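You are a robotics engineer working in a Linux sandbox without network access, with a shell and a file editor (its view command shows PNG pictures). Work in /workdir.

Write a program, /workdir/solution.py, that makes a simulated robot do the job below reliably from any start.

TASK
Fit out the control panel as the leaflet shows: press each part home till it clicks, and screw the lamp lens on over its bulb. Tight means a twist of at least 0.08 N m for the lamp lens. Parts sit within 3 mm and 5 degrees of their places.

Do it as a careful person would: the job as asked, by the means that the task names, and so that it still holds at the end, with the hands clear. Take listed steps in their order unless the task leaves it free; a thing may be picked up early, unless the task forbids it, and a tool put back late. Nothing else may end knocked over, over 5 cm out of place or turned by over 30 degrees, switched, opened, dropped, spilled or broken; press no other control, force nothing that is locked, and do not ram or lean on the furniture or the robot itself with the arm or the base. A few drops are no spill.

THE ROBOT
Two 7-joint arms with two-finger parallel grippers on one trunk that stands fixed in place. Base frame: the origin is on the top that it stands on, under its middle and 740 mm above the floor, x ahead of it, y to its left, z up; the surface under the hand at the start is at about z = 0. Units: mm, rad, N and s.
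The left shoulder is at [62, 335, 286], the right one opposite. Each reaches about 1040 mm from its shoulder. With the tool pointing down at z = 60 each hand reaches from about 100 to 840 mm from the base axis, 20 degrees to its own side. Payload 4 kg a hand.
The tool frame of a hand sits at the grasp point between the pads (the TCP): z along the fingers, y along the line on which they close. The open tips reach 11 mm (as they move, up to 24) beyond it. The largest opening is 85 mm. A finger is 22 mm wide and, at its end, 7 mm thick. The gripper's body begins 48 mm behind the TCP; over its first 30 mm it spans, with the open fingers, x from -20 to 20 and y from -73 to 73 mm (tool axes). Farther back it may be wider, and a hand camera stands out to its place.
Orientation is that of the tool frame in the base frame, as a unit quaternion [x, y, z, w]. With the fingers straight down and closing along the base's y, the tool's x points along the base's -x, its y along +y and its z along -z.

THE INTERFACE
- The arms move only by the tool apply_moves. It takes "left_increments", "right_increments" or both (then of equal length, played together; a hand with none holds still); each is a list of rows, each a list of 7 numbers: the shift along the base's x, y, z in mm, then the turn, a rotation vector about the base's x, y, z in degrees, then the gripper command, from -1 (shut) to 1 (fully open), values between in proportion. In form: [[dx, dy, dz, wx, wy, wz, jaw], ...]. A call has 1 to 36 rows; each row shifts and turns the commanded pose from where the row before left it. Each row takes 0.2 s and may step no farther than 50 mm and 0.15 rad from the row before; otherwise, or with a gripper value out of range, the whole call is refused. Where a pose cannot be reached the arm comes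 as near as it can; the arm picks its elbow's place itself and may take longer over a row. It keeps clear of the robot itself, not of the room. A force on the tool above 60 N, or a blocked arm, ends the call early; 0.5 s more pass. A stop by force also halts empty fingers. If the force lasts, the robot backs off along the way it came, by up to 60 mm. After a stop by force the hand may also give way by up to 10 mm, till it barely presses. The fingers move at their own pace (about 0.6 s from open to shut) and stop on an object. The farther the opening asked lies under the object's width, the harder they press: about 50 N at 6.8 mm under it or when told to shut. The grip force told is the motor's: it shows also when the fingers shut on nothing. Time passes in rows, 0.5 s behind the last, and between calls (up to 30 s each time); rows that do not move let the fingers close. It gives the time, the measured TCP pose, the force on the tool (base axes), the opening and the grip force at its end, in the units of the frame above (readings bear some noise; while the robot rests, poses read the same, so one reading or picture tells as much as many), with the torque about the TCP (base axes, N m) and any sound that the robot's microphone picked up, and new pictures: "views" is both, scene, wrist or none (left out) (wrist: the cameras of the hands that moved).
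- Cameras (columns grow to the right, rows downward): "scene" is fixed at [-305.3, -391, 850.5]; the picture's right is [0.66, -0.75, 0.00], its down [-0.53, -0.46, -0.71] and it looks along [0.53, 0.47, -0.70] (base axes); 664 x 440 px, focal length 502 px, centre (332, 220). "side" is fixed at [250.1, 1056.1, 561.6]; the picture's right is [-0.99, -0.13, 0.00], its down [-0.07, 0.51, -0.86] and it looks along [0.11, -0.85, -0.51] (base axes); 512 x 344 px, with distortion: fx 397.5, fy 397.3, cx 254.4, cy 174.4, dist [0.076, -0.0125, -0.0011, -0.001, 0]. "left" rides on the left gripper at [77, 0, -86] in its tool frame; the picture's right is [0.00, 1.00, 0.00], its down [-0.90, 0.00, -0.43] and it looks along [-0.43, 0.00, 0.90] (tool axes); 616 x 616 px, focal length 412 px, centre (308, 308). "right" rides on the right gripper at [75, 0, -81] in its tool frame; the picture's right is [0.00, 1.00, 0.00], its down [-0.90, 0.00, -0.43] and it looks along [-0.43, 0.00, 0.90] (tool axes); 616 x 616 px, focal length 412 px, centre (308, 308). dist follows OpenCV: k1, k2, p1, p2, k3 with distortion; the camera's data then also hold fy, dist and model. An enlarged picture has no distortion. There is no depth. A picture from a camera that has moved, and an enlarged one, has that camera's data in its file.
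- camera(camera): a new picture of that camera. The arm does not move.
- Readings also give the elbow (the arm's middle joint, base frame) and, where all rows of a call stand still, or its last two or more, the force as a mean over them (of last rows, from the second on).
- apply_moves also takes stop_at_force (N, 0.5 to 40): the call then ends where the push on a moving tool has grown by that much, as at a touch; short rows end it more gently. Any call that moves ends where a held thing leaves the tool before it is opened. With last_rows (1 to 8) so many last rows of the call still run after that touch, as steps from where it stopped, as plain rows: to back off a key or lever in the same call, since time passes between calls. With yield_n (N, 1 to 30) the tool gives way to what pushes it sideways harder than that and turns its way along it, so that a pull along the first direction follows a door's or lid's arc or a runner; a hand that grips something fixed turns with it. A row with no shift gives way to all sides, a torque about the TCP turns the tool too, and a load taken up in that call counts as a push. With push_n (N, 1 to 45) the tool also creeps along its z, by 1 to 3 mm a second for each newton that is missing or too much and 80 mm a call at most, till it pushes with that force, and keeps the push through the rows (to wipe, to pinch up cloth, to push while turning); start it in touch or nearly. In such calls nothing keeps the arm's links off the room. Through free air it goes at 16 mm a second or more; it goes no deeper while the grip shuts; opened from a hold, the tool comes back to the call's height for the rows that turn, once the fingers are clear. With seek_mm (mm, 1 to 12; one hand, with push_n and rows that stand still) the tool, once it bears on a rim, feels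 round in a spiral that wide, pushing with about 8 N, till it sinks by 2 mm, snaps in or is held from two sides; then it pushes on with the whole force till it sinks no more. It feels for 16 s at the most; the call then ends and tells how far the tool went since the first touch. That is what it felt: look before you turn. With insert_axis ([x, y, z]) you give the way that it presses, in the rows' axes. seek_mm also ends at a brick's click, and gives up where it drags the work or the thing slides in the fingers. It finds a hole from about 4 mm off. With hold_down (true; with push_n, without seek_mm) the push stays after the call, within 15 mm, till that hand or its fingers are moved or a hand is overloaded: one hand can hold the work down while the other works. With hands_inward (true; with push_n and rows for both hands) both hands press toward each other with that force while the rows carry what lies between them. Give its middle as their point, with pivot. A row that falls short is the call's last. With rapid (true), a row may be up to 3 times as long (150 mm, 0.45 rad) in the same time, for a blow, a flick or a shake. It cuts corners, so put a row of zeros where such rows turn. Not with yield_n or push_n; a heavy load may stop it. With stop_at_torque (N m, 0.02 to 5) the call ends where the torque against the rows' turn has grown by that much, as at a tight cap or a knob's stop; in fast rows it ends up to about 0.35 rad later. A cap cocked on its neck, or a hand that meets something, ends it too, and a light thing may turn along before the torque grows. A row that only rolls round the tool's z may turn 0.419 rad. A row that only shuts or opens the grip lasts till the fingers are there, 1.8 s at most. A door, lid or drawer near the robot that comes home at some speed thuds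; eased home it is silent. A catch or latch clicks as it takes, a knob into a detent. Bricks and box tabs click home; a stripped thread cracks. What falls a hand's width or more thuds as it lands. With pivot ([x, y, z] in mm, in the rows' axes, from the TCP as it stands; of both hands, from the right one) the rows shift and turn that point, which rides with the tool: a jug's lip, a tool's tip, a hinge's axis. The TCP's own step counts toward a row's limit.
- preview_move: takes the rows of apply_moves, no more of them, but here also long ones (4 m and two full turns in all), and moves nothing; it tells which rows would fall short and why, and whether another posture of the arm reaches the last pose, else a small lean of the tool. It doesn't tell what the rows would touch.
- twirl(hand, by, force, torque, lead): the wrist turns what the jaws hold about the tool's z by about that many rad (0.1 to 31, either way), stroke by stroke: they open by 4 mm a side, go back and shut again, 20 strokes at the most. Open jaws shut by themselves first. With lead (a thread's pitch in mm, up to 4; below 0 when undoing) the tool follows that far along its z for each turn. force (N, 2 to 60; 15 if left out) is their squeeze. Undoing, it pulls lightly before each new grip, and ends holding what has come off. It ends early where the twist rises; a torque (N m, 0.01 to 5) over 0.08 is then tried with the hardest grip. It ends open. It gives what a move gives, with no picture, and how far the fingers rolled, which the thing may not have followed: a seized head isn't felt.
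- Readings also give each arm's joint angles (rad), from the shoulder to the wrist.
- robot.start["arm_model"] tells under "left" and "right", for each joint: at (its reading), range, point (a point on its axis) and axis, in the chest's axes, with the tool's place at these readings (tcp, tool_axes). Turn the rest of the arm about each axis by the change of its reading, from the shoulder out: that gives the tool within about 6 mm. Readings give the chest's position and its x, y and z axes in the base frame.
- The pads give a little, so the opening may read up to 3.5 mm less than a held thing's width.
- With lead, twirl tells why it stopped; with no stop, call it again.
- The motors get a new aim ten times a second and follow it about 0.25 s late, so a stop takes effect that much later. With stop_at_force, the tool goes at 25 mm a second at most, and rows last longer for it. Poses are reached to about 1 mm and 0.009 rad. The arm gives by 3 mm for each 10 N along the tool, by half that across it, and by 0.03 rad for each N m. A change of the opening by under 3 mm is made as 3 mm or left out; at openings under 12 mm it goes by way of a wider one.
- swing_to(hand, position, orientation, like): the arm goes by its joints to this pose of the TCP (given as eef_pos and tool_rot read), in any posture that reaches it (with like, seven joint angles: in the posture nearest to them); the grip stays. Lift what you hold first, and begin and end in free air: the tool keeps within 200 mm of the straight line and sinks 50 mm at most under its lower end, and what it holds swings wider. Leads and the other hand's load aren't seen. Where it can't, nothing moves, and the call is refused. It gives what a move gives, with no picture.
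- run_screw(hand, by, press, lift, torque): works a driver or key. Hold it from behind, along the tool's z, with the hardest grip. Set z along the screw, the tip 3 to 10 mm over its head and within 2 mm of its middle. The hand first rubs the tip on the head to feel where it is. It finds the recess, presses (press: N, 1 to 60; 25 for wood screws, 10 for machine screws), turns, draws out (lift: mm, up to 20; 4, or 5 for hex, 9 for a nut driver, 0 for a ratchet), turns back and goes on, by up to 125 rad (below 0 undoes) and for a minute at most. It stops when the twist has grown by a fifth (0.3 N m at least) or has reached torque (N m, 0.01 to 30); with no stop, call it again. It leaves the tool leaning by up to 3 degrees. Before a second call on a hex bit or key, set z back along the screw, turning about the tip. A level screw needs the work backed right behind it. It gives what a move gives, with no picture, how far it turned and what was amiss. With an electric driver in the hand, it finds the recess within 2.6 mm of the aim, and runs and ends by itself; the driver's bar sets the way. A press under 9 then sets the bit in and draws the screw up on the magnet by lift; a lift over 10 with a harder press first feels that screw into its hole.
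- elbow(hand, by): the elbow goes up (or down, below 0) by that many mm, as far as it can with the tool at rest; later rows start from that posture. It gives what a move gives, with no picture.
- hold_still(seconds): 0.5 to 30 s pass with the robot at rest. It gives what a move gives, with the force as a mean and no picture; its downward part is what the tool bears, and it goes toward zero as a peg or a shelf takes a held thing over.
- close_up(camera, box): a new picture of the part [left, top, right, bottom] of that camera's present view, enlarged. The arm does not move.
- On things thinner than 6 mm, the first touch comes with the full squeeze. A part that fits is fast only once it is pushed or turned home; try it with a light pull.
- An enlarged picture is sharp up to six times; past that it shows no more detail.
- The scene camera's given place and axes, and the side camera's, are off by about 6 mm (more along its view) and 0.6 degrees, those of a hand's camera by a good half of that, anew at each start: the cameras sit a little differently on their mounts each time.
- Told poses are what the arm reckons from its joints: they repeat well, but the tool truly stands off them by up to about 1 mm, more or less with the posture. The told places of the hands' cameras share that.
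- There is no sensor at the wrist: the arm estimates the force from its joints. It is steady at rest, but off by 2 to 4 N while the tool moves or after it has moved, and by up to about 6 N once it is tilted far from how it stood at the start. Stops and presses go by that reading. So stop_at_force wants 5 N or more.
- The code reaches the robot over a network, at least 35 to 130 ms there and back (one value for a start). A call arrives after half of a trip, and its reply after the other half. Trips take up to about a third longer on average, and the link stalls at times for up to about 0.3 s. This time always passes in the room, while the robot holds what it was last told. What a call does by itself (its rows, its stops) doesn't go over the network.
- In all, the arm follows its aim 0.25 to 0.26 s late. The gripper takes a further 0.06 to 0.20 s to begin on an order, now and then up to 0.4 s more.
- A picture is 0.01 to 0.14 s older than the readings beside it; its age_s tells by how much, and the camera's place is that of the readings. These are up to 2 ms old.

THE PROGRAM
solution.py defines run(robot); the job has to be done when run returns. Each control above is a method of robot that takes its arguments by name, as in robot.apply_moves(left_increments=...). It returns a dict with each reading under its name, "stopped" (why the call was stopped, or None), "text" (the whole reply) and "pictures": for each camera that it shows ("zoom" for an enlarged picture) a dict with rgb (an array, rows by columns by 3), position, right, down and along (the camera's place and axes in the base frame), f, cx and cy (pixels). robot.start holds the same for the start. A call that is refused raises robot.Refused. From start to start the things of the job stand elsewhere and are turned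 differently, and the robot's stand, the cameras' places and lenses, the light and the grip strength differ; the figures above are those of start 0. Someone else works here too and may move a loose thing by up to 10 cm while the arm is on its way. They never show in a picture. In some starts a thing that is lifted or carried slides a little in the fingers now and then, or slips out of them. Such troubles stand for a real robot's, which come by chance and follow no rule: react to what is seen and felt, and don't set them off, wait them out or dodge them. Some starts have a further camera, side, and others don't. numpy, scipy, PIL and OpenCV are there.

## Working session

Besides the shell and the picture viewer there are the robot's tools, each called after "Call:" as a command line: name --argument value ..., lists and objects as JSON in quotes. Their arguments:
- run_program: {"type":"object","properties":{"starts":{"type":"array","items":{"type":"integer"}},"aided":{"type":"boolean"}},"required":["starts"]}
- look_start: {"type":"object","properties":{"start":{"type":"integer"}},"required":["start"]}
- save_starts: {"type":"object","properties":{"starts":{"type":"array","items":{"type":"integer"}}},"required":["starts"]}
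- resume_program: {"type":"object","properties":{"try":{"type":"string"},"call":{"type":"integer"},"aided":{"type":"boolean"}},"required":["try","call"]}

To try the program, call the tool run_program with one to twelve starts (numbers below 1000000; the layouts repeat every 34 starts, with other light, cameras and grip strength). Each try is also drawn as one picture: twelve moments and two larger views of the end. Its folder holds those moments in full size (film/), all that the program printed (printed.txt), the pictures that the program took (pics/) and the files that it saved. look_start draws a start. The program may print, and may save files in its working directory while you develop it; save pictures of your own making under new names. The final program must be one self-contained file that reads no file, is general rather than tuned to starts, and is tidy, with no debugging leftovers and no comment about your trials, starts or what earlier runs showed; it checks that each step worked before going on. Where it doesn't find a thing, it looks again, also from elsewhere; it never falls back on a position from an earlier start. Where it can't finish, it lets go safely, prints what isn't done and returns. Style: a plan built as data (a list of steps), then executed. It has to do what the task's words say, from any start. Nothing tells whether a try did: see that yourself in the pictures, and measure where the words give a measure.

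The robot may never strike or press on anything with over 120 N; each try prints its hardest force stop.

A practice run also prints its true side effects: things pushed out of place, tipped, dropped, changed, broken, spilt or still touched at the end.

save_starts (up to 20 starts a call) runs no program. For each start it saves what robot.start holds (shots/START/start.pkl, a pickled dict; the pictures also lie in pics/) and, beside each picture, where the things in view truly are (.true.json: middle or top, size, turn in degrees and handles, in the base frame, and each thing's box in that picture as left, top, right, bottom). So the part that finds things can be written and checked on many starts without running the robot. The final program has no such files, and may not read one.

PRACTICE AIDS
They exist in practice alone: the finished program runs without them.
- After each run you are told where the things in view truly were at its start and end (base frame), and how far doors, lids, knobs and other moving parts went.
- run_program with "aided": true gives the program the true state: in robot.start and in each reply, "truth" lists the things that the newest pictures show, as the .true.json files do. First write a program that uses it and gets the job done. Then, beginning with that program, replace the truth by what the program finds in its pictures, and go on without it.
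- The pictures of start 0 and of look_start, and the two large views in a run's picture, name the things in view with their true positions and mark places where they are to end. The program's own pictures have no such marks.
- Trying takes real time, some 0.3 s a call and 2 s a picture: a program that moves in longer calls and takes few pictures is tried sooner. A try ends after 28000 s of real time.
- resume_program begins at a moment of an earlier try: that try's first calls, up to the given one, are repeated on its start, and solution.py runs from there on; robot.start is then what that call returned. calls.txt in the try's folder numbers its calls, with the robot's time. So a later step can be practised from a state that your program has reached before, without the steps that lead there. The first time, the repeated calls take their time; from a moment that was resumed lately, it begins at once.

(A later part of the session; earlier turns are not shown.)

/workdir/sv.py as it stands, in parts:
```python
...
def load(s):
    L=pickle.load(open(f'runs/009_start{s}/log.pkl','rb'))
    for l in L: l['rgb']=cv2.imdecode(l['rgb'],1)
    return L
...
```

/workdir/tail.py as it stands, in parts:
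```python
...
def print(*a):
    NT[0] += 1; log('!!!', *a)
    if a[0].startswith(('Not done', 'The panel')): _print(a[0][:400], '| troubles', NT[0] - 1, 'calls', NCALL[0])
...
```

View /workdir/runs/040_start2029/film.png

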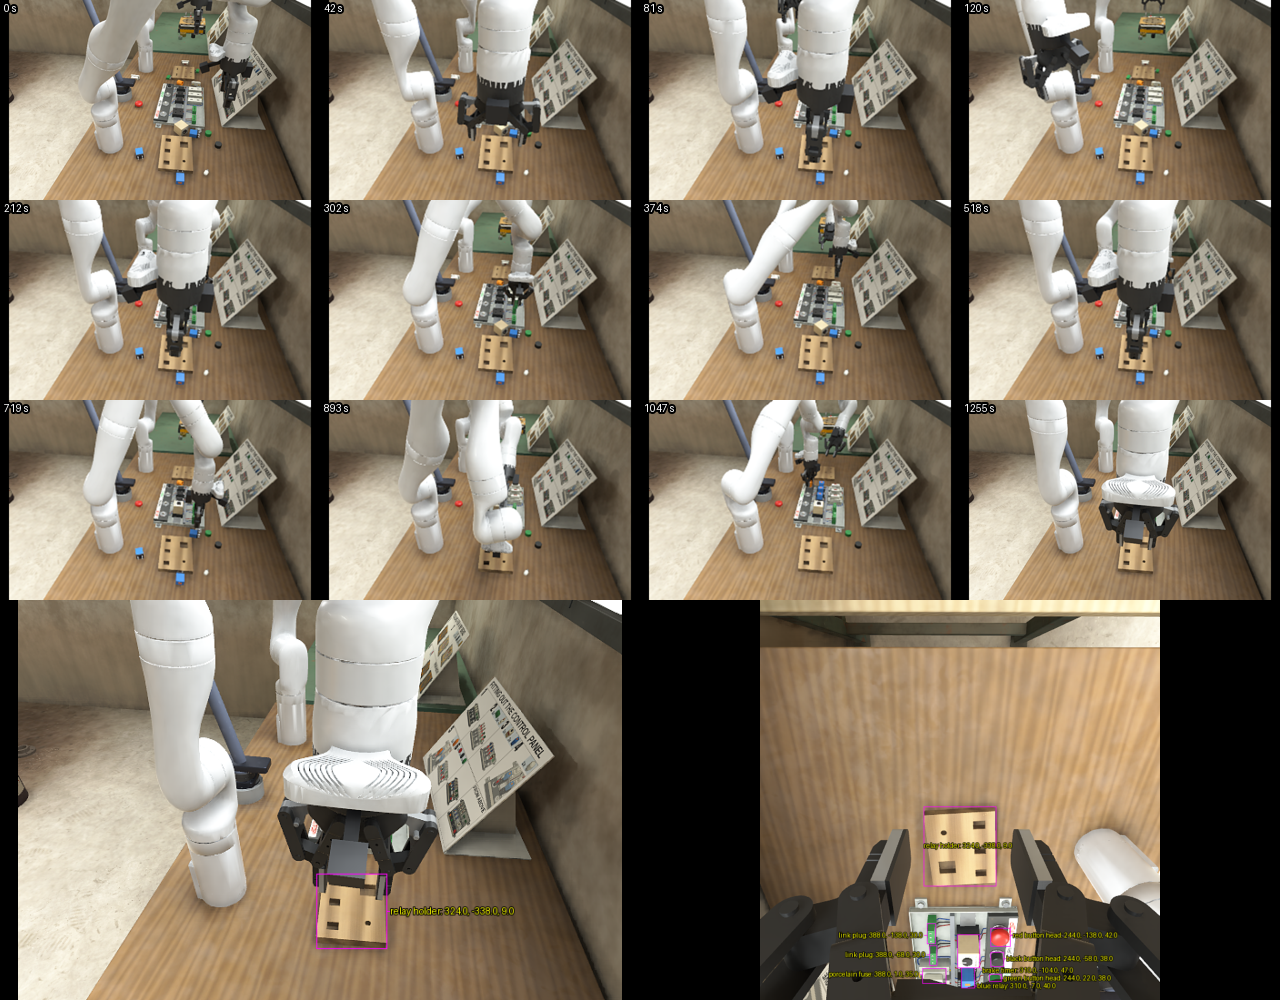

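```bash
cd /workdir && cat src/80_work.py
```

```text
# ---- Handling the parts ----------------------------------------------------------------------------------------------

# The pushes on a part, what a last shove adds to them, and by how many mm the arm gives for each N of side load.
PUSHES, SHOVE, ARM_GIVE = (20, 32, 45, 45, 45), 8, 0.3
# How far a part may have slid between the pads, in mm and degrees: held firmly first, then ever more loosely.
SLIDES = ((1.5, 2.5), (5, 1.5), (4, 8), (8, 16))
PLAIN_HEADS = ("green button", "black button")
LENS_PITCH, LENS_TURNS, LENS_TORQUE = 1.5, 3, 0.14


class Work:
    """Picks parts up, passes them from hand to hand and fits them."""

    def __init__(self, robot):
        self.bench = Bench()
        self.rig = Rig(robot, self.bench.room)
        self.eyes = Eyes(self.rig, self.bench)

    def survey(self):
        if not self.bench.furniture:
            self.eyes.survey()
            self.eyes.search(SEATS)

    def choices(self, part, seat=None, without=()):
        return Choices(self.rig, self.bench, part, seat, without)

    def note_grip(self, part):
        part.grip["pose"] = inverse(part.pose) @ self.rig.tool(part.hand)

    def grasp(self, part, hand, grip, outer):
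        """Come in from the outer pose to a grip on the part, and close the fingers on it."""
        rig, tool = self.rig, part.pose @ grip["pose"]
        rig.mind_exit(hand, outer, tool)
        if rig.feel(hand, tool, 9) > 3:
            rig.barred.append((hand, tool))
            part.margin = min(part.margin + 1, 4)
            raise Trouble(f"the {hand} hand met something on its way to the {part.kind}")
        if not (5 if grip["rough"] else grip["width"] - 4.5) < rig.set_jaw(hand, 0) < grip["width"] + 2.5:
            rig.barred.append((hand, tool))
            if not part.hand:
                self.bench.lose(part)
            raise Trouble(f"the {hand} hand closed to {rig.width(hand):.0f} mm, not on the {part.kind} as planned")
        rig.loads.pop(part.hand, None)
        part.hand, part.grip, rig.loads[hand] = hand, grip.copy(), part
        part.grip["pose"] = grip["pose"] @ nudge(step_of(inverse(tool) @ rig.tool(hand)) * [1, 0, 1, 0, 1, 0])
        if grip["rough"]:
            part.grip["width"] = rig.width(hand)

    def release(self, part):
        hand, part.hand = part.hand, None
        del self.rig.loads[hand]
        self.rig.set_jaw(hand, part.grip["width"] + 10)
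        return hand

    def inspect(self, part, views):
        """Measure a part that lies about; where the views leave doubt, look from other sides too."""
        bench = self.bench
        while True:
            bench.prepare(views[-3:], [part])
            T, share = pinpoint(part.model, part.pose, views[-3:])
            trust = bench.trust(part.model, T, share, views[-3:])
            part.certain = trust + share > PROOF
            if trust > 0.9 and share > 0.7 or trust < 0.35 or len(views) > 2 or not (view := self.eyes.study(part, views)):
                break
            views.append(view)
        if trust < 0.5 or share < 0.53:
            bench.refute(part)
            raise Trouble(f"the {part.kind} isn't where it was")
        if part.kind in PLAIN_HEADS:
            T = hole_below(part.model, T, views[-3:])
        if part.model.upright and T[2, 2] > 0.985:
            T = centred(part.model, HERE[None, :3, :3], apply(T, part.model.middle))[0]
        part.pose = tidied(part.kind, bench.settled(part, T, views[-1].eye))

    def inspect_held(self, part, views):
        """Measure where a part sits between the fingers."""
        axes, model = self.rig.tool(part.hand)[:3, :3], part.model
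        for view in views:
            view.open_light = False
        self.bench.prepare(views, [part])
        firm, *loose = (spread_of((mm, 0.7, mm), (1.5, degrees, 1.5)) for mm, degrees in SLIDES)
        T, share = track(model, part.pose, views, axes, firm)
        if part.kind == "timer":
            T, share = flipped(model, T, views)
        if share < 0.75:
            slid = [track(model, T, views, axes, firm)] + [track(model, part.pose, views, axes, spread) for spread in loose]
            T, share = max([(T, share + 0.08)] + slid, key=lambda found: found[1])
        if self.bench.trust(model, T, share, views) < 0.45:
            raise Trouble(f"the {part.kind} can't be made out in the hand")
        if part.kind in PLAIN_HEADS:
            T = hole_below(model, T, views)
        part.pose = tidied(part.kind, T, part.pose)
        self.note_grip(part)

    def pick_up(self, part, seat=None):
        """Look at a part from close by and take it."""
        rig, views, hand = self.rig, [], None
        for _ in range(5):
            choices = self.choices(part, seat)
            choice = choices.pick(hand)
            if choice:
                looked, (hand, grip, _) = hand, choice
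                chain = pick_chain(part.pose @ grip["pose"])
                if hand == looked and alike(chain[0], rig.tool(hand), 40, 25):
                    rig.visit(hand, chain)
                    rig.set_jaw(hand, grip["width"] + 2 * widest_spare(grip, part.pose, choices.obstacles))
                    self.grasp(part, hand, grip, chain[0])
                    return rig.withdraw(hand)
                rig.set_jaw(hand, max(PEEP, grip["width"] + 16))
                rig.visit(hand, chain)
                view = self.eyes.look(hand, part.middle, part.model.radius + 30)
            elif len(views) > 1 or not (view := self.eyes.study(part, views)):
                break
            views.append(view)
            self.inspect(part, views)
        raise Cramped(f"the fingers find no room at the {part.kind}")

    def pass_over(self, part, seat):
        """The other hand takes the part by its top; gives whether there was a way."""
        rig, giver, taker, like = self.rig, part.hand, OTHER[part.hand], None
        for _ in range(4):
            choices = self.choices(part, seat)
            if not (taking := choices.takeover(taker, part.grip, like)):
                break
            grip, width = taking[1], part.grip["width"]
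            if like is not None and turn_between(grip["pose"], like) < 25:
                outer = backed(part.pose @ grip["pose"], STAND_OFF)
                rig.set_jaw(taker, grip["width"] + 9)
                rig.glide(taker, outer)
                self.grasp(part, taker, grip, outer)
                del rig.exits[taker]
                rig.mind_exit(giver, backed(rig.tool(giver), 70), rig.tool(giver))
                rig.set_jaw(giver, width + 9)
                rig.withdraw(giver)
                return True
            if (meeting := choices.meeting(giver, grip)) is None:
                break
            rig.visit(giver, [meeting, backed(meeting, 70)])
            rig.set_jaw(taker, max(PEEP, grip["width"] + 30))
            rig.visit(taker, [backed(part.pose @ grip["pose"], STAND_OFF + 15), part.pose @ grip["pose"]], meeting=True)
            self.inspect_held(part, [self.eyes.look(hand, part.middle, part.model.radius + 15) for hand in (giver, taker)])
            like = inverse(part.pose) @ rig.tool(taker)
        return False

    def put_down(self, part):
        """Lay the part on a free spot of the bench."""
        rig, hand = self.rig, part.hand
        tool = self.choices(part, self.bench.vacancy(part.kind)).resting()
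        if tool is None:
            raise Trouble(f"there is no room to lay the {part.kind} down")
        chain = pick_chain(tool)
        rig.visit(hand, chain)
        rig.mind_exit(hand, *chain)
        rig.feel(hand, backed(tool, 10), 8)
        if rig.feel(hand, raised(tool, -1.5), 6, 2) > 9:
            rig.barred.append((hand, tool))
            raise Trouble(f"something lies where the {part.kind} was to go")
        part.shifts, part.margin = part.shifts + 1, MARGIN
        rig.withdraw(self.release(part))

    def aim(self, part, home):
        """Measure the part in the hand and its seat in one view; gives the part's pose when it is home."""
        bench = self.bench
        view = self.eyes.look(part.hand, (part.middle + home[:3, 3]) / 2, 62)
        self.inspect_held(part, [view])
        bench.prepare([view])
        panel, _ = fit(bench.panel_model, bench.panel.pose, [view], (2.5, 1.5, 1, 0.6), spread_of(1.0, 0.2), home)
        return tidied(part.kind, panel @ inverse(bench.panel.pose) @ home, part.pose)

    def offer(self, part, home):
        """Carry the part to its seat and lower it till it bears; gives its measured pose at home."""
        rig, hand, lead = self.rig, part.hand, LEAD_IN[part.kind]
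        chain = seat_chain(part.kind, home @ part.grip["pose"])
        rig.visit(hand, chain)
        rig.mind_exit(hand, *chain)
        rig.glide(hand, raised(chain[1], lead + 12))
        home = self.aim(part, home)
        tool = home @ part.grip["pose"]
        if not alike(tool, chain[1], 5, 5):
            raise Trouble(f"the {part.kind} has shifted in the fingers")
        rig.glide(hand, raised(tool, lead + 4))
        rig.feel(hand, raised(tool, -3), 10, 2)
        if part.tries > 1 and -1.5 < part.pose[2, 3] - home[2, 3] - lead < 3.5:
            rig.press(hand, 15, seek_mm=3)
        return home

    def push(self, hand, clicks, rim=np.inf, shove=False):
        """Push down ever harder, unless the hand stays above a rim; gives whether there has been a click since that count.
        The arm bends sideways under a push, which jams the part, so each push gives way to the side load of the last."""
        rig, way, eased = self.rig, np.zeros(3), np.zeros(3)
        for force in PUSHES:
            rig.press(hand, force, way)
            eased, way = eased + way, ARM_GIVE * rig.force(hand) * [1, 1, 0]
            if rig.clicks > clicks or rig.tool(hand)[2, 3] > rim or rig.reading["stopped"]:
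                break
        else:
            if shove:
                rig.feel(hand, raised(rig.tool(hand), -10), SHOVE, 0.5)
        if not rig.reading["stopped"]:
            rig.press(hand, 6, -eased)
        return rig.clicks > clicks

    def touch(self, hand, chain):
        """Set shut fingertips on something from above."""
        rig = self.rig
        rig.visit(hand, chain)
        rig.set_jaw(hand, 0)
        rig.mind_exit(hand, *chain[:2])
        rig.feel(hand, raised(chain[1], 16), 10)
        rig.feel(hand, raised(chain[1], -4), 6, 2)

    def tamp(self, part, clicks):
        """Press on the top of a part with shut fingertips till it clicks."""
        rig, touch = self.rig, self.choices(part).touching(apply(part.pose, Z * part.model.high[2]), 0 * Z)
        if touch:
            hand, tool = touch
            self.touch(hand, [raised(tool, 70), tool])
            self.push(hand, clicks, shove=True)
            rig.withdraw(hand)

    def drag(self, part, hand, tool, way):
        """Draw a part along with fingertips that press lightly on its top."""
        self.touch(hand, [raised(tool, 70), tool, shift(*way) @ tool])
        self.rig.press(hand, 8, way)
        part.pose = shift(*0.8 * way) @ part.pose
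        self.rig.withdraw(hand)

    def sits(self, part, hand):
        """Look whether the part is in its seat; gives by how much it stands proud."""
        bench, home = self.bench, part.pose
        self.rig.set_jaw(hand, max(PEEP, self.rig.width(hand)))
        view = self.eyes.look(hand, part.middle, 62)
        bench.prepare([view])
        panel, _ = fit(bench.panel_model, bench.panel.pose, [view], (2.5, 1.5, 1, 0.6), spread_of(1.0, 0.2), home)
        home = panel @ inverse(bench.panel.pose) @ home
        bench.prepare([view], [part])
        T, share = track(part.model, home, [view], home[:3, :3], spread_of((0.4, 0.4, 3), 1))
        miss = step_of(inverse(home) @ tidied(part.kind, T, home))
        if bench.trust(part.model, T, share, [view]) < 0.4 or np.linalg.norm(miss[:2]) > 3 or np.linalg.norm(miss[3:]) > 0.09:
            raise Trouble(f"the {part.kind} doesn't sit in its seat")
        return miss[2]

    def press_home(self, part, home, number):
        """Press a part into its seat till it clicks: in the grip first, then with the fingertips."""
        rig, hand, lead, clicks = self.rig, part.hand, LEAD_IN[part.kind], self.rig.clicks
        home = self.offer(part, home)
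        clicked = self.push(hand, clicks, (home @ part.grip["pose"])[2, 3] + lead - 1)
        if not clicked:
            home = self.aim(part, home)
            if not alike(part.pose, raised(home, lead / 2 - 2), lead / 2 + 0.5, 5):
                raise Trouble(f"the {part.kind} won't go into its seat")
        self.release(part)
        part.pose, part.seat = home, number if clicked else None
        rig.withdraw(hand)
        if not clicked:
            self.tamp(part, clicks)
            if rig.clicks == clicks:
                raise Trouble(f"the {part.kind} won't click home")
            part.seat = number

    def screw_home(self, part, home, number):
        """Set the lens on its thread and turn it down till it is tight."""
        home = self.offer(part, home)
        if 7 < part.pose[2, 3] - home[2, 3] < 12:
            self.rig.press(part.hand, 8)
        if part.pose[2, 3] - home[2, 3] > 8.7:
            raise Trouble("the lens won't go over the bulb")
        rig, hand, tool = self.rig, part.hand, self.rig.tool(part.hand)
        upright = pose(frame(-Z, tool[:3, 1]), np.r_[home[:2, 3], tool[2, 3]])
        if alike(tool, upright, 2, 3):
            del rig.loads[hand]
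            part.hand = None
        else:
            self.release(part)
            rig.glide(hand, upright)
        part.pose, rolled = home, 0.0
        while rolled < 2.2 * LENS_TURNS * math.tau:
            twirl = rig.twirl(hand, 12, torque=LENS_TORQUE, lead=LENS_PITCH)
            rolled += max(twirl["fingers rolled"], 1)
            if twirl["stopped"]:
                break
        tight = "twist" in (twirl["stopped"] or "") and rolled > 0.75 * LENS_TURNS * math.tau
        if not tight:
            rig.twirl(hand, -min(rolled, LENS_TURNS * math.tau) - 3, lead=-LENS_PITCH)
        rig.set_jaw(hand, part.grip["width"] + 12)
        rig.withdraw(hand)
        if not tight or self.sits(part, hand) > 0.8 * LENS_TURNS * LENS_PITCH:
            raise Trouble("the lens didn't come tight on its thread")
        part.seat = number

    def make_room(self, part, seat):
        """Lay aside a loose neighbour that leaves the fingers no room at a part, or else drag the part away."""
        for other in self.bench.loose():
            near = other is not part and np.linalg.norm(other.middle - part.middle) < 110
            if near and self.choices(part, seat, [other]).pick() and self.choices(other).pick():
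                self.pick_up(other)
                return self.put_down(other)
        if dragging := self.choices(part, seat).dragging():
            return self.drag(part, *dragging)
        if not part.certain:
            self.bench.refute(part)
        raise Cramped(f"no room can be made at the {part.kind}")

    def free(self, part, seat=None):
        """Pick a part up, making room at it where there is none."""
        for _ in range(2):
            try:
                return self.pick_up(part, seat)
            except Cramped:
                part.margin = max(part.margin - 0.7, -0.7)
                self.make_room(part, seat)
        return self.pick_up(part, seat)

    def next_part(self, kind):
        """The loose part of a kind that is best fitted next."""
        bench = self.bench
        if not self.rig.loads and (bench.leads or not bench.loose(kind)):
            self.eyes.search([kind] if bench.missing(kind) else SEATS)
        if not bench.loose(kind):
            bench.refuted.clear()
            raise Missing(f"no {kind} is to be seen")
        return min(bench.loose(kind), key=lambda part: (not part.hand, part.tries, not bench.in_panel(part)))

    def fit_part(self, kind, number, fasten):
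        """Bring a part of this kind to one of its seats and fasten it there."""
        bench = self.bench
        if any((part.kind, part.seat) == (kind, number) for part in bench.parts):
            return None
        for part in list(self.rig.loads.values()):
            if part.kind != kind or part.tries % 3 == 0:
                self.put_down(part)
        part, seat = self.next_part(kind), bench.seat(kind, number)
        for other in bench.loose():
            if other is not part and not part.hand and bench.in_panel(other) and other.tries < 3:
                other.tries += 1
                self.free(other)
                self.put_down(other)
                other.tries = 0
        part.tries += 1
        for _ in range(6):
            if not part.hand:
                self.free(part, seat)
            if part.grip["fits"] and (home := self.choices(part, seat).seating(part.hand, part.grip)) is not None:
                return fasten(self, part, home, number)
            if part.grip["rough"] or not self.pass_over(part, seat):
                self.put_down(part)
        raise Trouble(f"no grip brings the {kind} to its seat")

    def recover(self):
        """After a mishap: let things come to rest, see what the hands still hold, and get them into free air."""
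        rig = self.rig
        rig.call("hold_still", seconds=2)
        for hand in HANDS:
            if hand in rig.loads and not rig.holds(hand):
                self.bench.lose(rig.loads.pop(hand))
            if hand not in rig.loads and 3 < rig.width(hand) > rig.jaw[hand] + 2:
                rig.set_jaw(hand, rig.width(hand) + 8)
        for hand in HANDS:
            try:
                rig.withdraw(hand)
            except Trouble:
                if hand in rig.loads:
                    self.release(rig.loads[hand])
                rig.withdraw(hand)

    def retire(self):
        """Lay down whatever is still held, if need be right where it is, and take both hands away."""
        rig = self.rig
        for hand, part in list(rig.loads.items()):
            try:
                self.put_down(part)
            except Trouble:
                if not rig.holds(hand):
                    raise
                tool = rig.tool(hand)
                rig.mind_exit(hand, tool, raised(tool, -1))
                rig.feel(hand, raised(tool, -tool[2, 3]), 8, 2 + tool[2, 3] / 36)
                rig.withdraw(self.release(part))
        for hand in HANDS:
            rig.park(hand)
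```

```bash
cd /workdir && cat > last_truth.py <<'E'
import sys,glob,pickle,re
for d in sorted(glob.glob('runs/'+sys.argv[1]+'*')):
    seen={}
    for f in sorted(glob.glob(d+'/v[0-9]*.pkl')):
        v=pickle.load(open(f,'rb'))
        t=v.get('truth') if isinstance(v,dict) else None
        if t is None: continue
        last=(f,t)
    print(d,last[0])
    print(str(last[1])[:1500])
E
python3 last_truth.py 040_start2029; cat src/60_rig.py
```

```text
runs/040_start2029 runs/040_start2029/v083.pkl
[{'name': 'porcelain fuse', 'centre': [388.0, 105.0, 35.0], 'size': [24.0, 54.0, 39.0], 'yaw': 90.0, 'tilt': 0, 'foot_top_z': [15.0, 54.0]}, {'name': 'porcelain fuse', 'centre': [388.0, 1.0, 35.0], 'size': [24.0, 54.0, 39.0], 'yaw': -90.0, 'tilt': 0, 'foot_top_z': [15.0, 54.0]}, {'name': 'porcelain fuse', 'centre': [388.0, 53.0, 35.0], 'size': [24.0, 54.0, 39.0], 'yaw': 90.0, 'tilt': 1, 'foot_top_z': [15.0, 55.0]}, {'name': 'link plug', 'centre': [388.0, -138.0, 30.0], 'size': [38.0, 14.0, 28.0], 'yaw': -90.0, 'tilt': 1, 'foot_top_z': [16.0, 44.0]}, {'name': 'link plug', 'centre': [388.0, -68.0, 30.0], 'size': [38.0, 14.0, 28.0], 'yaw': 90.0, 'tilt': 2, 'foot_top_z': [16.0, 45.0]}, {'name': 'blue relay', 'centre': [310.0, 49.0, 40.0], 'size': [22.0, 28.0, 44.0], 'yaw': -90.0, 'tilt': 0, 'foot_top_z': [18.0, 62.0]}, {'name': 'blue relay', 'centre': [310.0, -7.0, 40.0], 'size': [22.0, 28.0, 44.0], 'yaw': 90.0, 'tilt': 0, 'foot_top_z': [18.0, 62.0]}, {'name': 'blue relay', 'centre': [310.0, 105.0, 40.0], 'size': [22.0, 28.0, 44.0], 'yaw': 90.0, 'tilt': 0, 'foot_top_z': [18.0, 62.0]}, {'name': 'brake timer', 'centre': [310.0, -104.0, 47.0], 'size': [44.0, 44.0, 59.0], 'yaw': -90.0, 'tilt': 0, 'foot_top_z': [17.0, 76.0]}, {'name': 'pilot bulb', 'centre': [244.0, 102.0, 42.0], 'size':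 [14.0, 14.0, 24.0], 'yaw': 0.0, 'tilt': 0, 'foot_top_z': [30.0, 55.0]}, {'name': 'lamp lens', 'centre': [244.0, 102.0, 46.0], 'size': [29.0, 29.0, 35.0], 'yaw': 70.0, 'tilt': 0, 'foot_top_z': [28.0, 6
# ---- Moving the robot ------------------------------------------------------------------------------------------------

HANDS = ("left", "right")
OTHER = {"left": "right", "right": "left"}
SIDE = {"left": 1, "right": -1}
ARM_MARGIN = 18.0
TRAVEL_MARGIN = 22.0
ARM_GAP = 45.0
SHORT_DETOUR = 3.0
PARKING = ((330, 560, 340), (130, 720, 380), (420, 380, 420), (-120, 640, 420), (-280, 480, 420))
LOW_AIR = block((350, 0, 0), (1600, 2800, 90))


class Trouble(Exception):
    """A step did not go as planned; the cost is how much of the patience for that step it uses up."""

    cost = 1


class Missing(Trouble):
    """A thing is nowhere to be seen."""

    cost = 6


class Cramped(Trouble):
    """The fingers have no room to take a part."""


class Impasse(Trouble):
    """No clear way was found for an arm."""

    cost = 0.5


class Shortfall(Trouble):
    """An arm stopped short of its aim without touching anything."""


class Refusal(Trouble):
    """The robot would not make a call."""


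def between(start, end, step=40.0, twist=0.13):
    """Evenly spaced poses along a straight move, without its start."""
    way = end[:3, 3] - start[:3, 3]
    spin = Rotation.from_matrix(end[:3, :3] @ start[:3, :3].T).as_rotvec()
    count = max(1, math.ceil(max(np.linalg.norm(way) / step, np.linalg.norm(spin) / twist)))
    return [pose(Rotation.from_rotvec(spin * k / count).as_matrix() @ start[:3, :3], start[:3, 3] + way * k / count)
            for k in range(1, count + 1)]


def alike(A, B, mm, degrees):
    return np.linalg.norm(A[:3, 3] - B[:3, 3]) < mm and turn_between(A, B) < degrees


class Rig:
    """The robot's readings, and moves that keep clear of the room and of the other arm."""

    def __init__(self, robot, room):
        self.robot, self.room, self.reading = robot, room, robot.start
        chest = pose(np.array(robot.start["chest axes"]).T, robot.start["chest position"])
        self.arms = {hand: Arm(robot.start["arm_model"][hand], chest) for hand in HANDS}
        self.columns = np.array([rod(arm.shoulder * [1, 1, 0], arm.shoulder * [1, 1, 0.7], 56) for arm in self.arms.values()]
                                + [block(arm.shoulder - 15 * Z, (116, 124, 150), 56) for arm in self.arms.values()])
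        self.jaw = {hand: OPEN for hand in HANDS}
        self.trails = {hand: collections.deque(maxlen=16) for hand in HANDS}
        self.loads, self.exits, self.barred, self.clicks = {}, {}, [], 0

    def call(self, control, **arguments):
        try:
            self.reading = getattr(self.robot, control)(**arguments)
        except self.robot.Refused as refusal:
            raise Refusal(f"{control} was refused: {refusal}") from None
        self.clicks += any(sound in str(self.reading.get("heard")) for sound in ("snap", "click"))
        for hand, part in self.loads.items():
            part.pose = self.tool(hand) @ inverse(part.grip["pose"])
        return self.reading

    def holds(self, hand):
        """Whether the fingers still stand on the part that they took."""
        part = self.loads.get(hand)
        return part is not None and self.width(hand) > max(0.6 * part.grip["width"], part.grip["width"] - 9)

    def check_loads(self):
        for hand, part in self.loads.items():
            if not self.holds(hand):
                raise Trouble(f"the {part.kind} has left the {hand} hand")

    def tool(self, hand):
        return pose(Rotation.from_quat(self.reading[hand + "_tool_rot"]).as_matrix(), self.reading[hand + "_eef_pos"])

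    def joints(self, hand):
        return np.array(self.reading[hand + "_joint angles"])

    def width(self, hand):
        return float(self.reading[hand + "_grip_width"])

    def force(self, hand):
        return np.array(self.reading[hand + "_force"])

    def links(self, hand, q):
        """Upper arm, forearm and wrist as blocks, and the tool poses, for a batch of postures."""
        points, _, tool = self.arms[hand].forward(q)
        shoulder, elbow, wrist, flange = (points[:, k] for k in (1, 3, 5, 6))
        upper, cuff = shoulder + 0.35 * (elbow - shoulder), flange + 30 * unit(wrist - flange)
        return np.stack([rod(upper, elbow, 58), rod(elbow, wrist, 50), rod(wrist, cuff, 47)], 1), tool

    def hand_blocks(self, hand):
        load = [placed(inverse(part.grip["pose"]), part.model.blocks) for holder, part in self.loads.items() if holder == hand]
        return np.vstack([gripper_blocks(np.clip(self.width(hand), 0, OPEN))] + load)

    def body(self, hand, q):
        links, tool = self.links(hand, q)
        return np.concatenate([links, placed(tool, self.hand_blocks(hand))], 1)

    def own_blocks(self):
        """The whole robot as it stands, without what it holds."""
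        return np.vstack([TRUNK, self.columns] + [self.links(hand, self.joints(hand))[0][0] for hand in HANDS]
                         + [placed(self.tool(hand), gripper_blocks(np.clip(self.width(hand), 0, OPEN))) for hand in HANDS])

    def fixed(self, hand=None):
        """What stands in a hand's way; without a hand, everything but the arms."""
        blocks = [self.room(), TRUNK, self.columns]
        if hand:
            blocks.append(self.body(OTHER[hand], self.joints(OTHER[hand]))[0])
        return np.vstack(blocks)

    def link_room(self, hand, q, fixed):
        links, tool = self.links(hand, q)
        folded = pair_gaps(links[:, 0], rod(tool[:, :3, 3], tool[:, :3, 3] - 130 * tool[:, :3, 2], 65))
        return np.minimum(clearance(links, fixed, ARM_MARGIN + 1), folded)

    def follow(self, hand, q, chain, fixed, slack=0.09):
        """The postures in which straight moves through the chain can be made from its first pose."""
        arm, first, poses = self.arms[hand], q, [chain[0]]
        for end in chain[1:]:
            poses += between(poses[-1], end, 25.0, 0.2)
        for k, target in enumerate(poses):
            if not len(q):
                break
            q, good = arm.settle(q, target, 2 if k else 0)
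            good &= (arm.slack(q) > slack) & (self.link_room(hand, q, fixed) > ARM_MARGIN)
            q, first = q[good], first[good]
        return first

    def effort(self, hand, q, start=None):
        """The cost of swinging to these postures, with tight joints and a low elbow charged."""
        arm = self.arms[hand]
        change = np.abs(q - (self.joints(hand) if start is None else start))
        elbow = arm.forward(q)[0][:, 3]
        return (change.max(1) + 0.15 * change.sum(1) + 5 * np.maximum(0.35 - arm.slack(q), 0)
                + 0.15 * (np.abs(q[:, 2]) + np.abs(q[:, 4]))
                + np.maximum(480 - elbow[:, 2], 0) / 100 + np.maximum(-40 - elbow[:, 0], 0) / 100)

    def posture_for(self, hand, chain, fixed, unlike=None):
        """The cost of the cheapest posture for a chain of straight moves and that posture, or None."""
        if any(hand == other and alike(target, tool, 15, 12) for other, tool in self.barred for target in chain):
            return None
        q = self.follow(hand, self.arms[hand].postures(chain[0], 0.12), chain, fixed)
        if unlike is not None:
            q = q[np.abs(q - unlike).max(1) > 1.5]
        if not len(q):
            return None
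        cost = self.effort(hand, q)
        return cost.min(), q[cost.argmin()]

    def path_clear(self, hand, path, fixed):
        """Whether a path keeps its margin; near ends that lie closer than that, a little less."""
        body = self.body(hand, path)
        room = np.minimum(clearance(body, np.vstack([fixed, LOW_AIR]), TRAVEL_MARGIN + 1),
                          self.link_room(hand, path, fixed[:0]) + 5)
        run = np.r_[0, np.cumsum(np.linalg.norm(np.diff(body[..., :3], axis=0), axis=2).max(1))]
        need = np.minimum(room[0] - 1.5 + 0.08 * run, room[-1] - 1.5 + 0.08 * (run[-1] - run))
        return bool((room >= np.minimum(need, TRAVEL_MARGIN)).all()) and room[-1] > 0

    @staticmethod
    def swing_path(start, end):
        return np.linspace(start, end, 2 + int(np.abs(end - start).max() / 0.04))

    def toll(self, hand, start, end, fixed):
        """What a swing costs beyond its length: it should stay low, most of all with a part, and nothing may be in the way."""
        path, ceiling = self.swing_path(start, end), 280 if hand in self.loads else 650
        if not self.path_clear(hand, path, fixed):
            return np.inf
        return max(self.arms[hand].forward(path)[2][:, 2, 3].max() - ceiling, 0) / 60

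    def route(self, hand, goal, fixed):
        """The cost of the detour to the goal, and its postures, chosen from random ones and from the arm's trail."""
        arm, start = self.arms[hand], self.joints(hand)
        if self.toll(hand, start, goal, fixed) == 0:
            return 0, [goal]
        share = np.r_[np.zeros(4), np.ones(4), RANDOM.uniform(0, 1, 200)][:, None]
        stops = start + share * (goal - start)
        stops[8:] += RANDOM.normal(0, 0.45, (200, 7))
        tools = arm.forward(stops)[2]
        places = tools[:, :3, 3]
        places[8::2] = places[0] + share[8::2] * (places[4] - places[0]) + RANDOM.normal(0, 50, (100, 3))
        places[8:, 2] = np.maximum(places[8:, 2], np.tile([170, 250], 100))
        places[:8] += np.tile([[0, 0, 70], [0, 0, 150], [70, 0, 100], [-70, 0, 100]], (2, 1))
        stops, good = arm.settle(stops, tools, 8)
        stops = stops[good & (arm.slack(stops) > 0.12)]
        if len(stops):
            stops = stops[clearance(self.body(hand, stops), fixed, 40) > TRAVEL_MARGIN + 5][:80]
        nodes = np.vstack([start, goal, stops, *self.trails[hand]])
        cost, checked, best = np.abs(nodes[:, None] - nodes).max(2) + 0.3, set(), (np.inf, [0])
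        direct = cost[0, 1]
        for _ in range(300):
            length, before = dijkstra(cost, indices=0, return_predecessors=True)
            if best[0] <= length[1] + 0.5:
                break
            chain = [1]
            while chain[0]:
                chain.insert(0, before[chain[0]])
            for a, b in zip(chain, chain[1:]):
                if (a, b) not in checked:
                    checked.add((a, b))
                    cost[a, b] += self.toll(hand, nodes[a], nodes[b], fixed)
                if np.isinf(cost[a, b]):
                    break
            else:
                best = min(best, (cost[chain[:-1], chain[1:]].sum(), chain))
        return best[0] - direct, list(nodes[best[1]][1:])

    def swing(self, hand, goal):
        """Swing by the joints, in pieces that stay near a straight line."""
        start = self.joints(hand)
        tools = self.arms[hand].forward(self.swing_path(start, goal))[2]
        places = tools[:, :3, 3]
        stray = np.linalg.norm(places - np.linspace(places[0], places[-1], len(places)), axis=1).max()
        if stray < 150 and places[:, 2].min() > min(places[0, 2], places[-1, 2]) - 30:
            try:
                self.call("swing_to", hand=hand, position=places[-1].tolist(), like=goal.tolist(),
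                          orientation=Rotation.from_matrix(tools[-1, :3, :3]).as_quat().tolist())
                return self.arrived(hand, tools[-1])
            except Refusal:
                if np.abs(goal - start).max() < 0.5:
                    return self.glide(hand, tools[-1])
        self.swing(hand, (start + goal) / 2)
        return self.swing(hand, goal)

    def arrived(self, hand, target):
        """Check that a move has reached its target; one that hasn't is not tried again in this step."""
        self.check_loads()
        if (stopped := self.reading["stopped"]) or not alike(self.tool(hand), target, 6, 3):
            self.barred.append((hand, target))
            trouble = Trouble if stopped else Shortfall
            raise trouble(f"the {hand} hand didn't get to {np.round(target[:3, 3])}: {stopped or 'out of reach'}")

    def straight_posture(self, hand, goal, fixed):
        """The posture in which a straight move to the goal would end: a batch of one, or of none if the way is bad."""
        arm, path = self.arms[hand], [self.joints(hand)]
        for target in between(self.tool(hand), goal, 20.0, 0.1):
            q, good = arm.settle(path[-1], target, 2)
            if not good[0] or arm.slack(q[0]) < min(0.12, arm.slack(path[0])) or np.abs(q[0] - path[-1]).max() > 0.22:
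                return q[:0]
            path.append(q[0])
        return q[:int(self.path_clear(hand, np.array(path), fixed))]

    def travel(self, hand, chain, gap, shunned=(), allowed=np.inf):
        """Go to the chain's first pose, if there is a way within the allowed detour and a posture with this gap
        from the other arm and from the blocks that are shunned."""
        fixed, other = self.fixed(hand), np.vstack([self.body(OTHER[hand], self.joints(OTHER[hand]))[0], *shunned])
        poses = np.array(chain[:1] + between(chain[0], chain[-1], 20.0))
        wide = np.vstack([fixed, grown(other, max(gap - ARM_MARGIN, 0))])
        best = self.posture_for(hand, chain, wide)
        if not best or clearance(placed(poses, self.hand_blocks(hand)), other, 2 * ARM_GAP).min() < gap:
            return False
        self.trails[hand].append(self.joints(hand))
        end = self.straight_posture(hand, chain[0], fixed)
        if (len(self.follow(hand, end, chain, wide))
                and self.effort(hand, end, end[0])[0] < self.effort(hand, best[1][None], best[1])[0] + 0.6):
            self.glide(hand, chain[0])
            return True
        detour, stops = self.route(hand, best[1], fixed)
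        if detour >= SHORT_DETOUR and (second := self.posture_for(hand, chain, wide, unlike=best[1])):
            extra, others = self.route(hand, second[1], fixed)
            if (extra := extra + second[0] - best[0]) < detour:
                detour, stops = extra, others
        if detour >= allowed:
            self.trails[hand].pop()
            return False
        self.trails[hand].extend(stops[:-1])
        for stop in stops:
            self.swing(hand, stop)
        return True

    def visit(self, hand, chain, meeting=False):
        """Go to the chain's first pose in a posture that allows straight moves through the rest. The other
        hand makes way, unless the two are to meet."""
        for attempt, gap in enumerate([-np.inf] if meeting else [ARM_GAP, ARM_GAP, ARM_GAP / 2]):
            try:
                if attempt:
                    self.park(OTHER[hand], chain, attempt - 1)
                if self.travel(hand, chain, gap, allowed=np.inf if attempt or meeting else SHORT_DETOUR):
                    return
            except Shortfall:
                self.barred.pop()
        self.barred.append((hand, chain[-1]))
        raise Impasse(f"the {hand} hand finds no way to {np.round(chain[0][:3, 3])}")

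    def park(self, hand, chain=(), attempt=0):
        """Put a hand aside, away from the other one and from where that one has to go."""
        fixed, busy, options = self.fixed(), [self.body(OTHER[hand], self.joints(OTHER[hand]))[0]], []
        if need := len(chain) and self.posture_for(OTHER[hand], chain, fixed):
            busy += [self.body(OTHER[hand], need[1])[0], *placed(np.array(chain), self.hand_blocks(OTHER[hand]))]
        for (rank, (x, y, z)), yaw in itertools.product(enumerate(PARKING), range(0, 360, 90)):
            target = pose(turn(Z, yaw) @ DOWN, (x, SIDE[hand] * y, z))
            if len(q := self.follow(hand, self.arms[hand].postures(target, 0.12), [target], fixed)):
                room = clearance(self.body(hand, q), np.vstack(busy), 150)
                cost = self.effort(hand, q) + rank * (0.5 - 0.7 * attempt) - room / 25 + np.maximum(ARM_GAP + 10 - room, 0) / 5
                options.append((cost.min(), target, np.clip(room[cost.argmin()] - 8, ARM_MARGIN, ARM_GAP + 10)))
        options.sort(key=lambda option: option[0])
        return any(self.travel(hand, [target], gap, busy) for _, target, gap in options[:5])

    def rows(self, hand, poses):
        rows, last = [], self.tool(hand)
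        for target in poses:
            spin = Rotation.from_matrix(target[:3, :3] @ last[:3, :3].T).as_rotvec(degrees=True)
            jaw = np.clip(self.jaw[hand] / 42.6 - 1, -1, 1) if self.jaw[hand] < OPEN else 1.0
            rows.append([*map(float, target[:3, 3] - last[:3, 3]), *map(float, spin), float(jaw)])
            last = target
        return rows

    def play(self, hand, poses, **options):
        self.call("apply_moves", **{hand + "_increments": self.rows(hand, poses)}, **options)
        self.check_loads()

    def glide(self, hand, target):
        for _ in range(2):
            self.play(hand, between(self.tool(hand), target)[:36])
            if self.reading["stopped"] or alike(self.tool(hand), target, 3, 2):
                break
        self.arrived(hand, target)

    def feel(self, hand, target, force, step=5.0):
        """Move slowly till the hand is there or touches something; gives the distance that is left."""
        self.play(hand, between(self.tool(hand), target, step)[-36:], stop_at_force=force)
        return np.linalg.norm(self.tool(hand)[:3, 3] - target[:3, 3])

    def press(self, hand, force, way=(0, 0, 0), **options):
        """Push straight down with this force for a moment, at rest or along a way."""
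        shares = np.linspace(0, 1, 8 + int(np.linalg.norm(way) / 3))
        poses = [shift(*np.multiply(way, share)) @ self.tool(hand) for share in shares]
        self.play(hand, poses, push_n=force, insert_axis=[0, 0, -1], **options)

    def mind_exit(self, hand, outer, inner):
        """Note the straight way out, from an inner pose to an outer one, of a tight place that the hand enters."""
        way = unit(outer[:3, 3] - inner[:3, 3])
        self.exits[hand] = way, way @ outer[:3, 3]

    def withdraw(self, hand):
        """Leave a tight place by its way out; slowly at first, in case something is caught."""
        if hand in self.exits:
            (way, level), tool = self.exits[hand], self.tool(hand)
            length = level - way @ tool[:3, 3]
            if length > 20 and self.feel(hand, shift(*way * 15) @ tool, 25) > 3 and self.reading["stopped"]:
                raise Trouble(f"the {hand} hand is caught")
            self.glide(hand, shift(*way * length) @ tool)
            del self.exits[hand]

    def set_jaw(self, hand, opening):
        opening = float(np.clip(opening, 0, OPEN))
        if abs(opening - self.jaw[hand]) > 0.5:
            self.jaw[hand] = opening
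            self.play(hand, [self.tool(hand)])
        return self.width(hand)

    def twirl(self, hand, by, **options):
        reading = self.call("twirl", hand=hand, by=by, force=15, **options)
        self.jaw[hand] = self.width(hand)
        return reading
```

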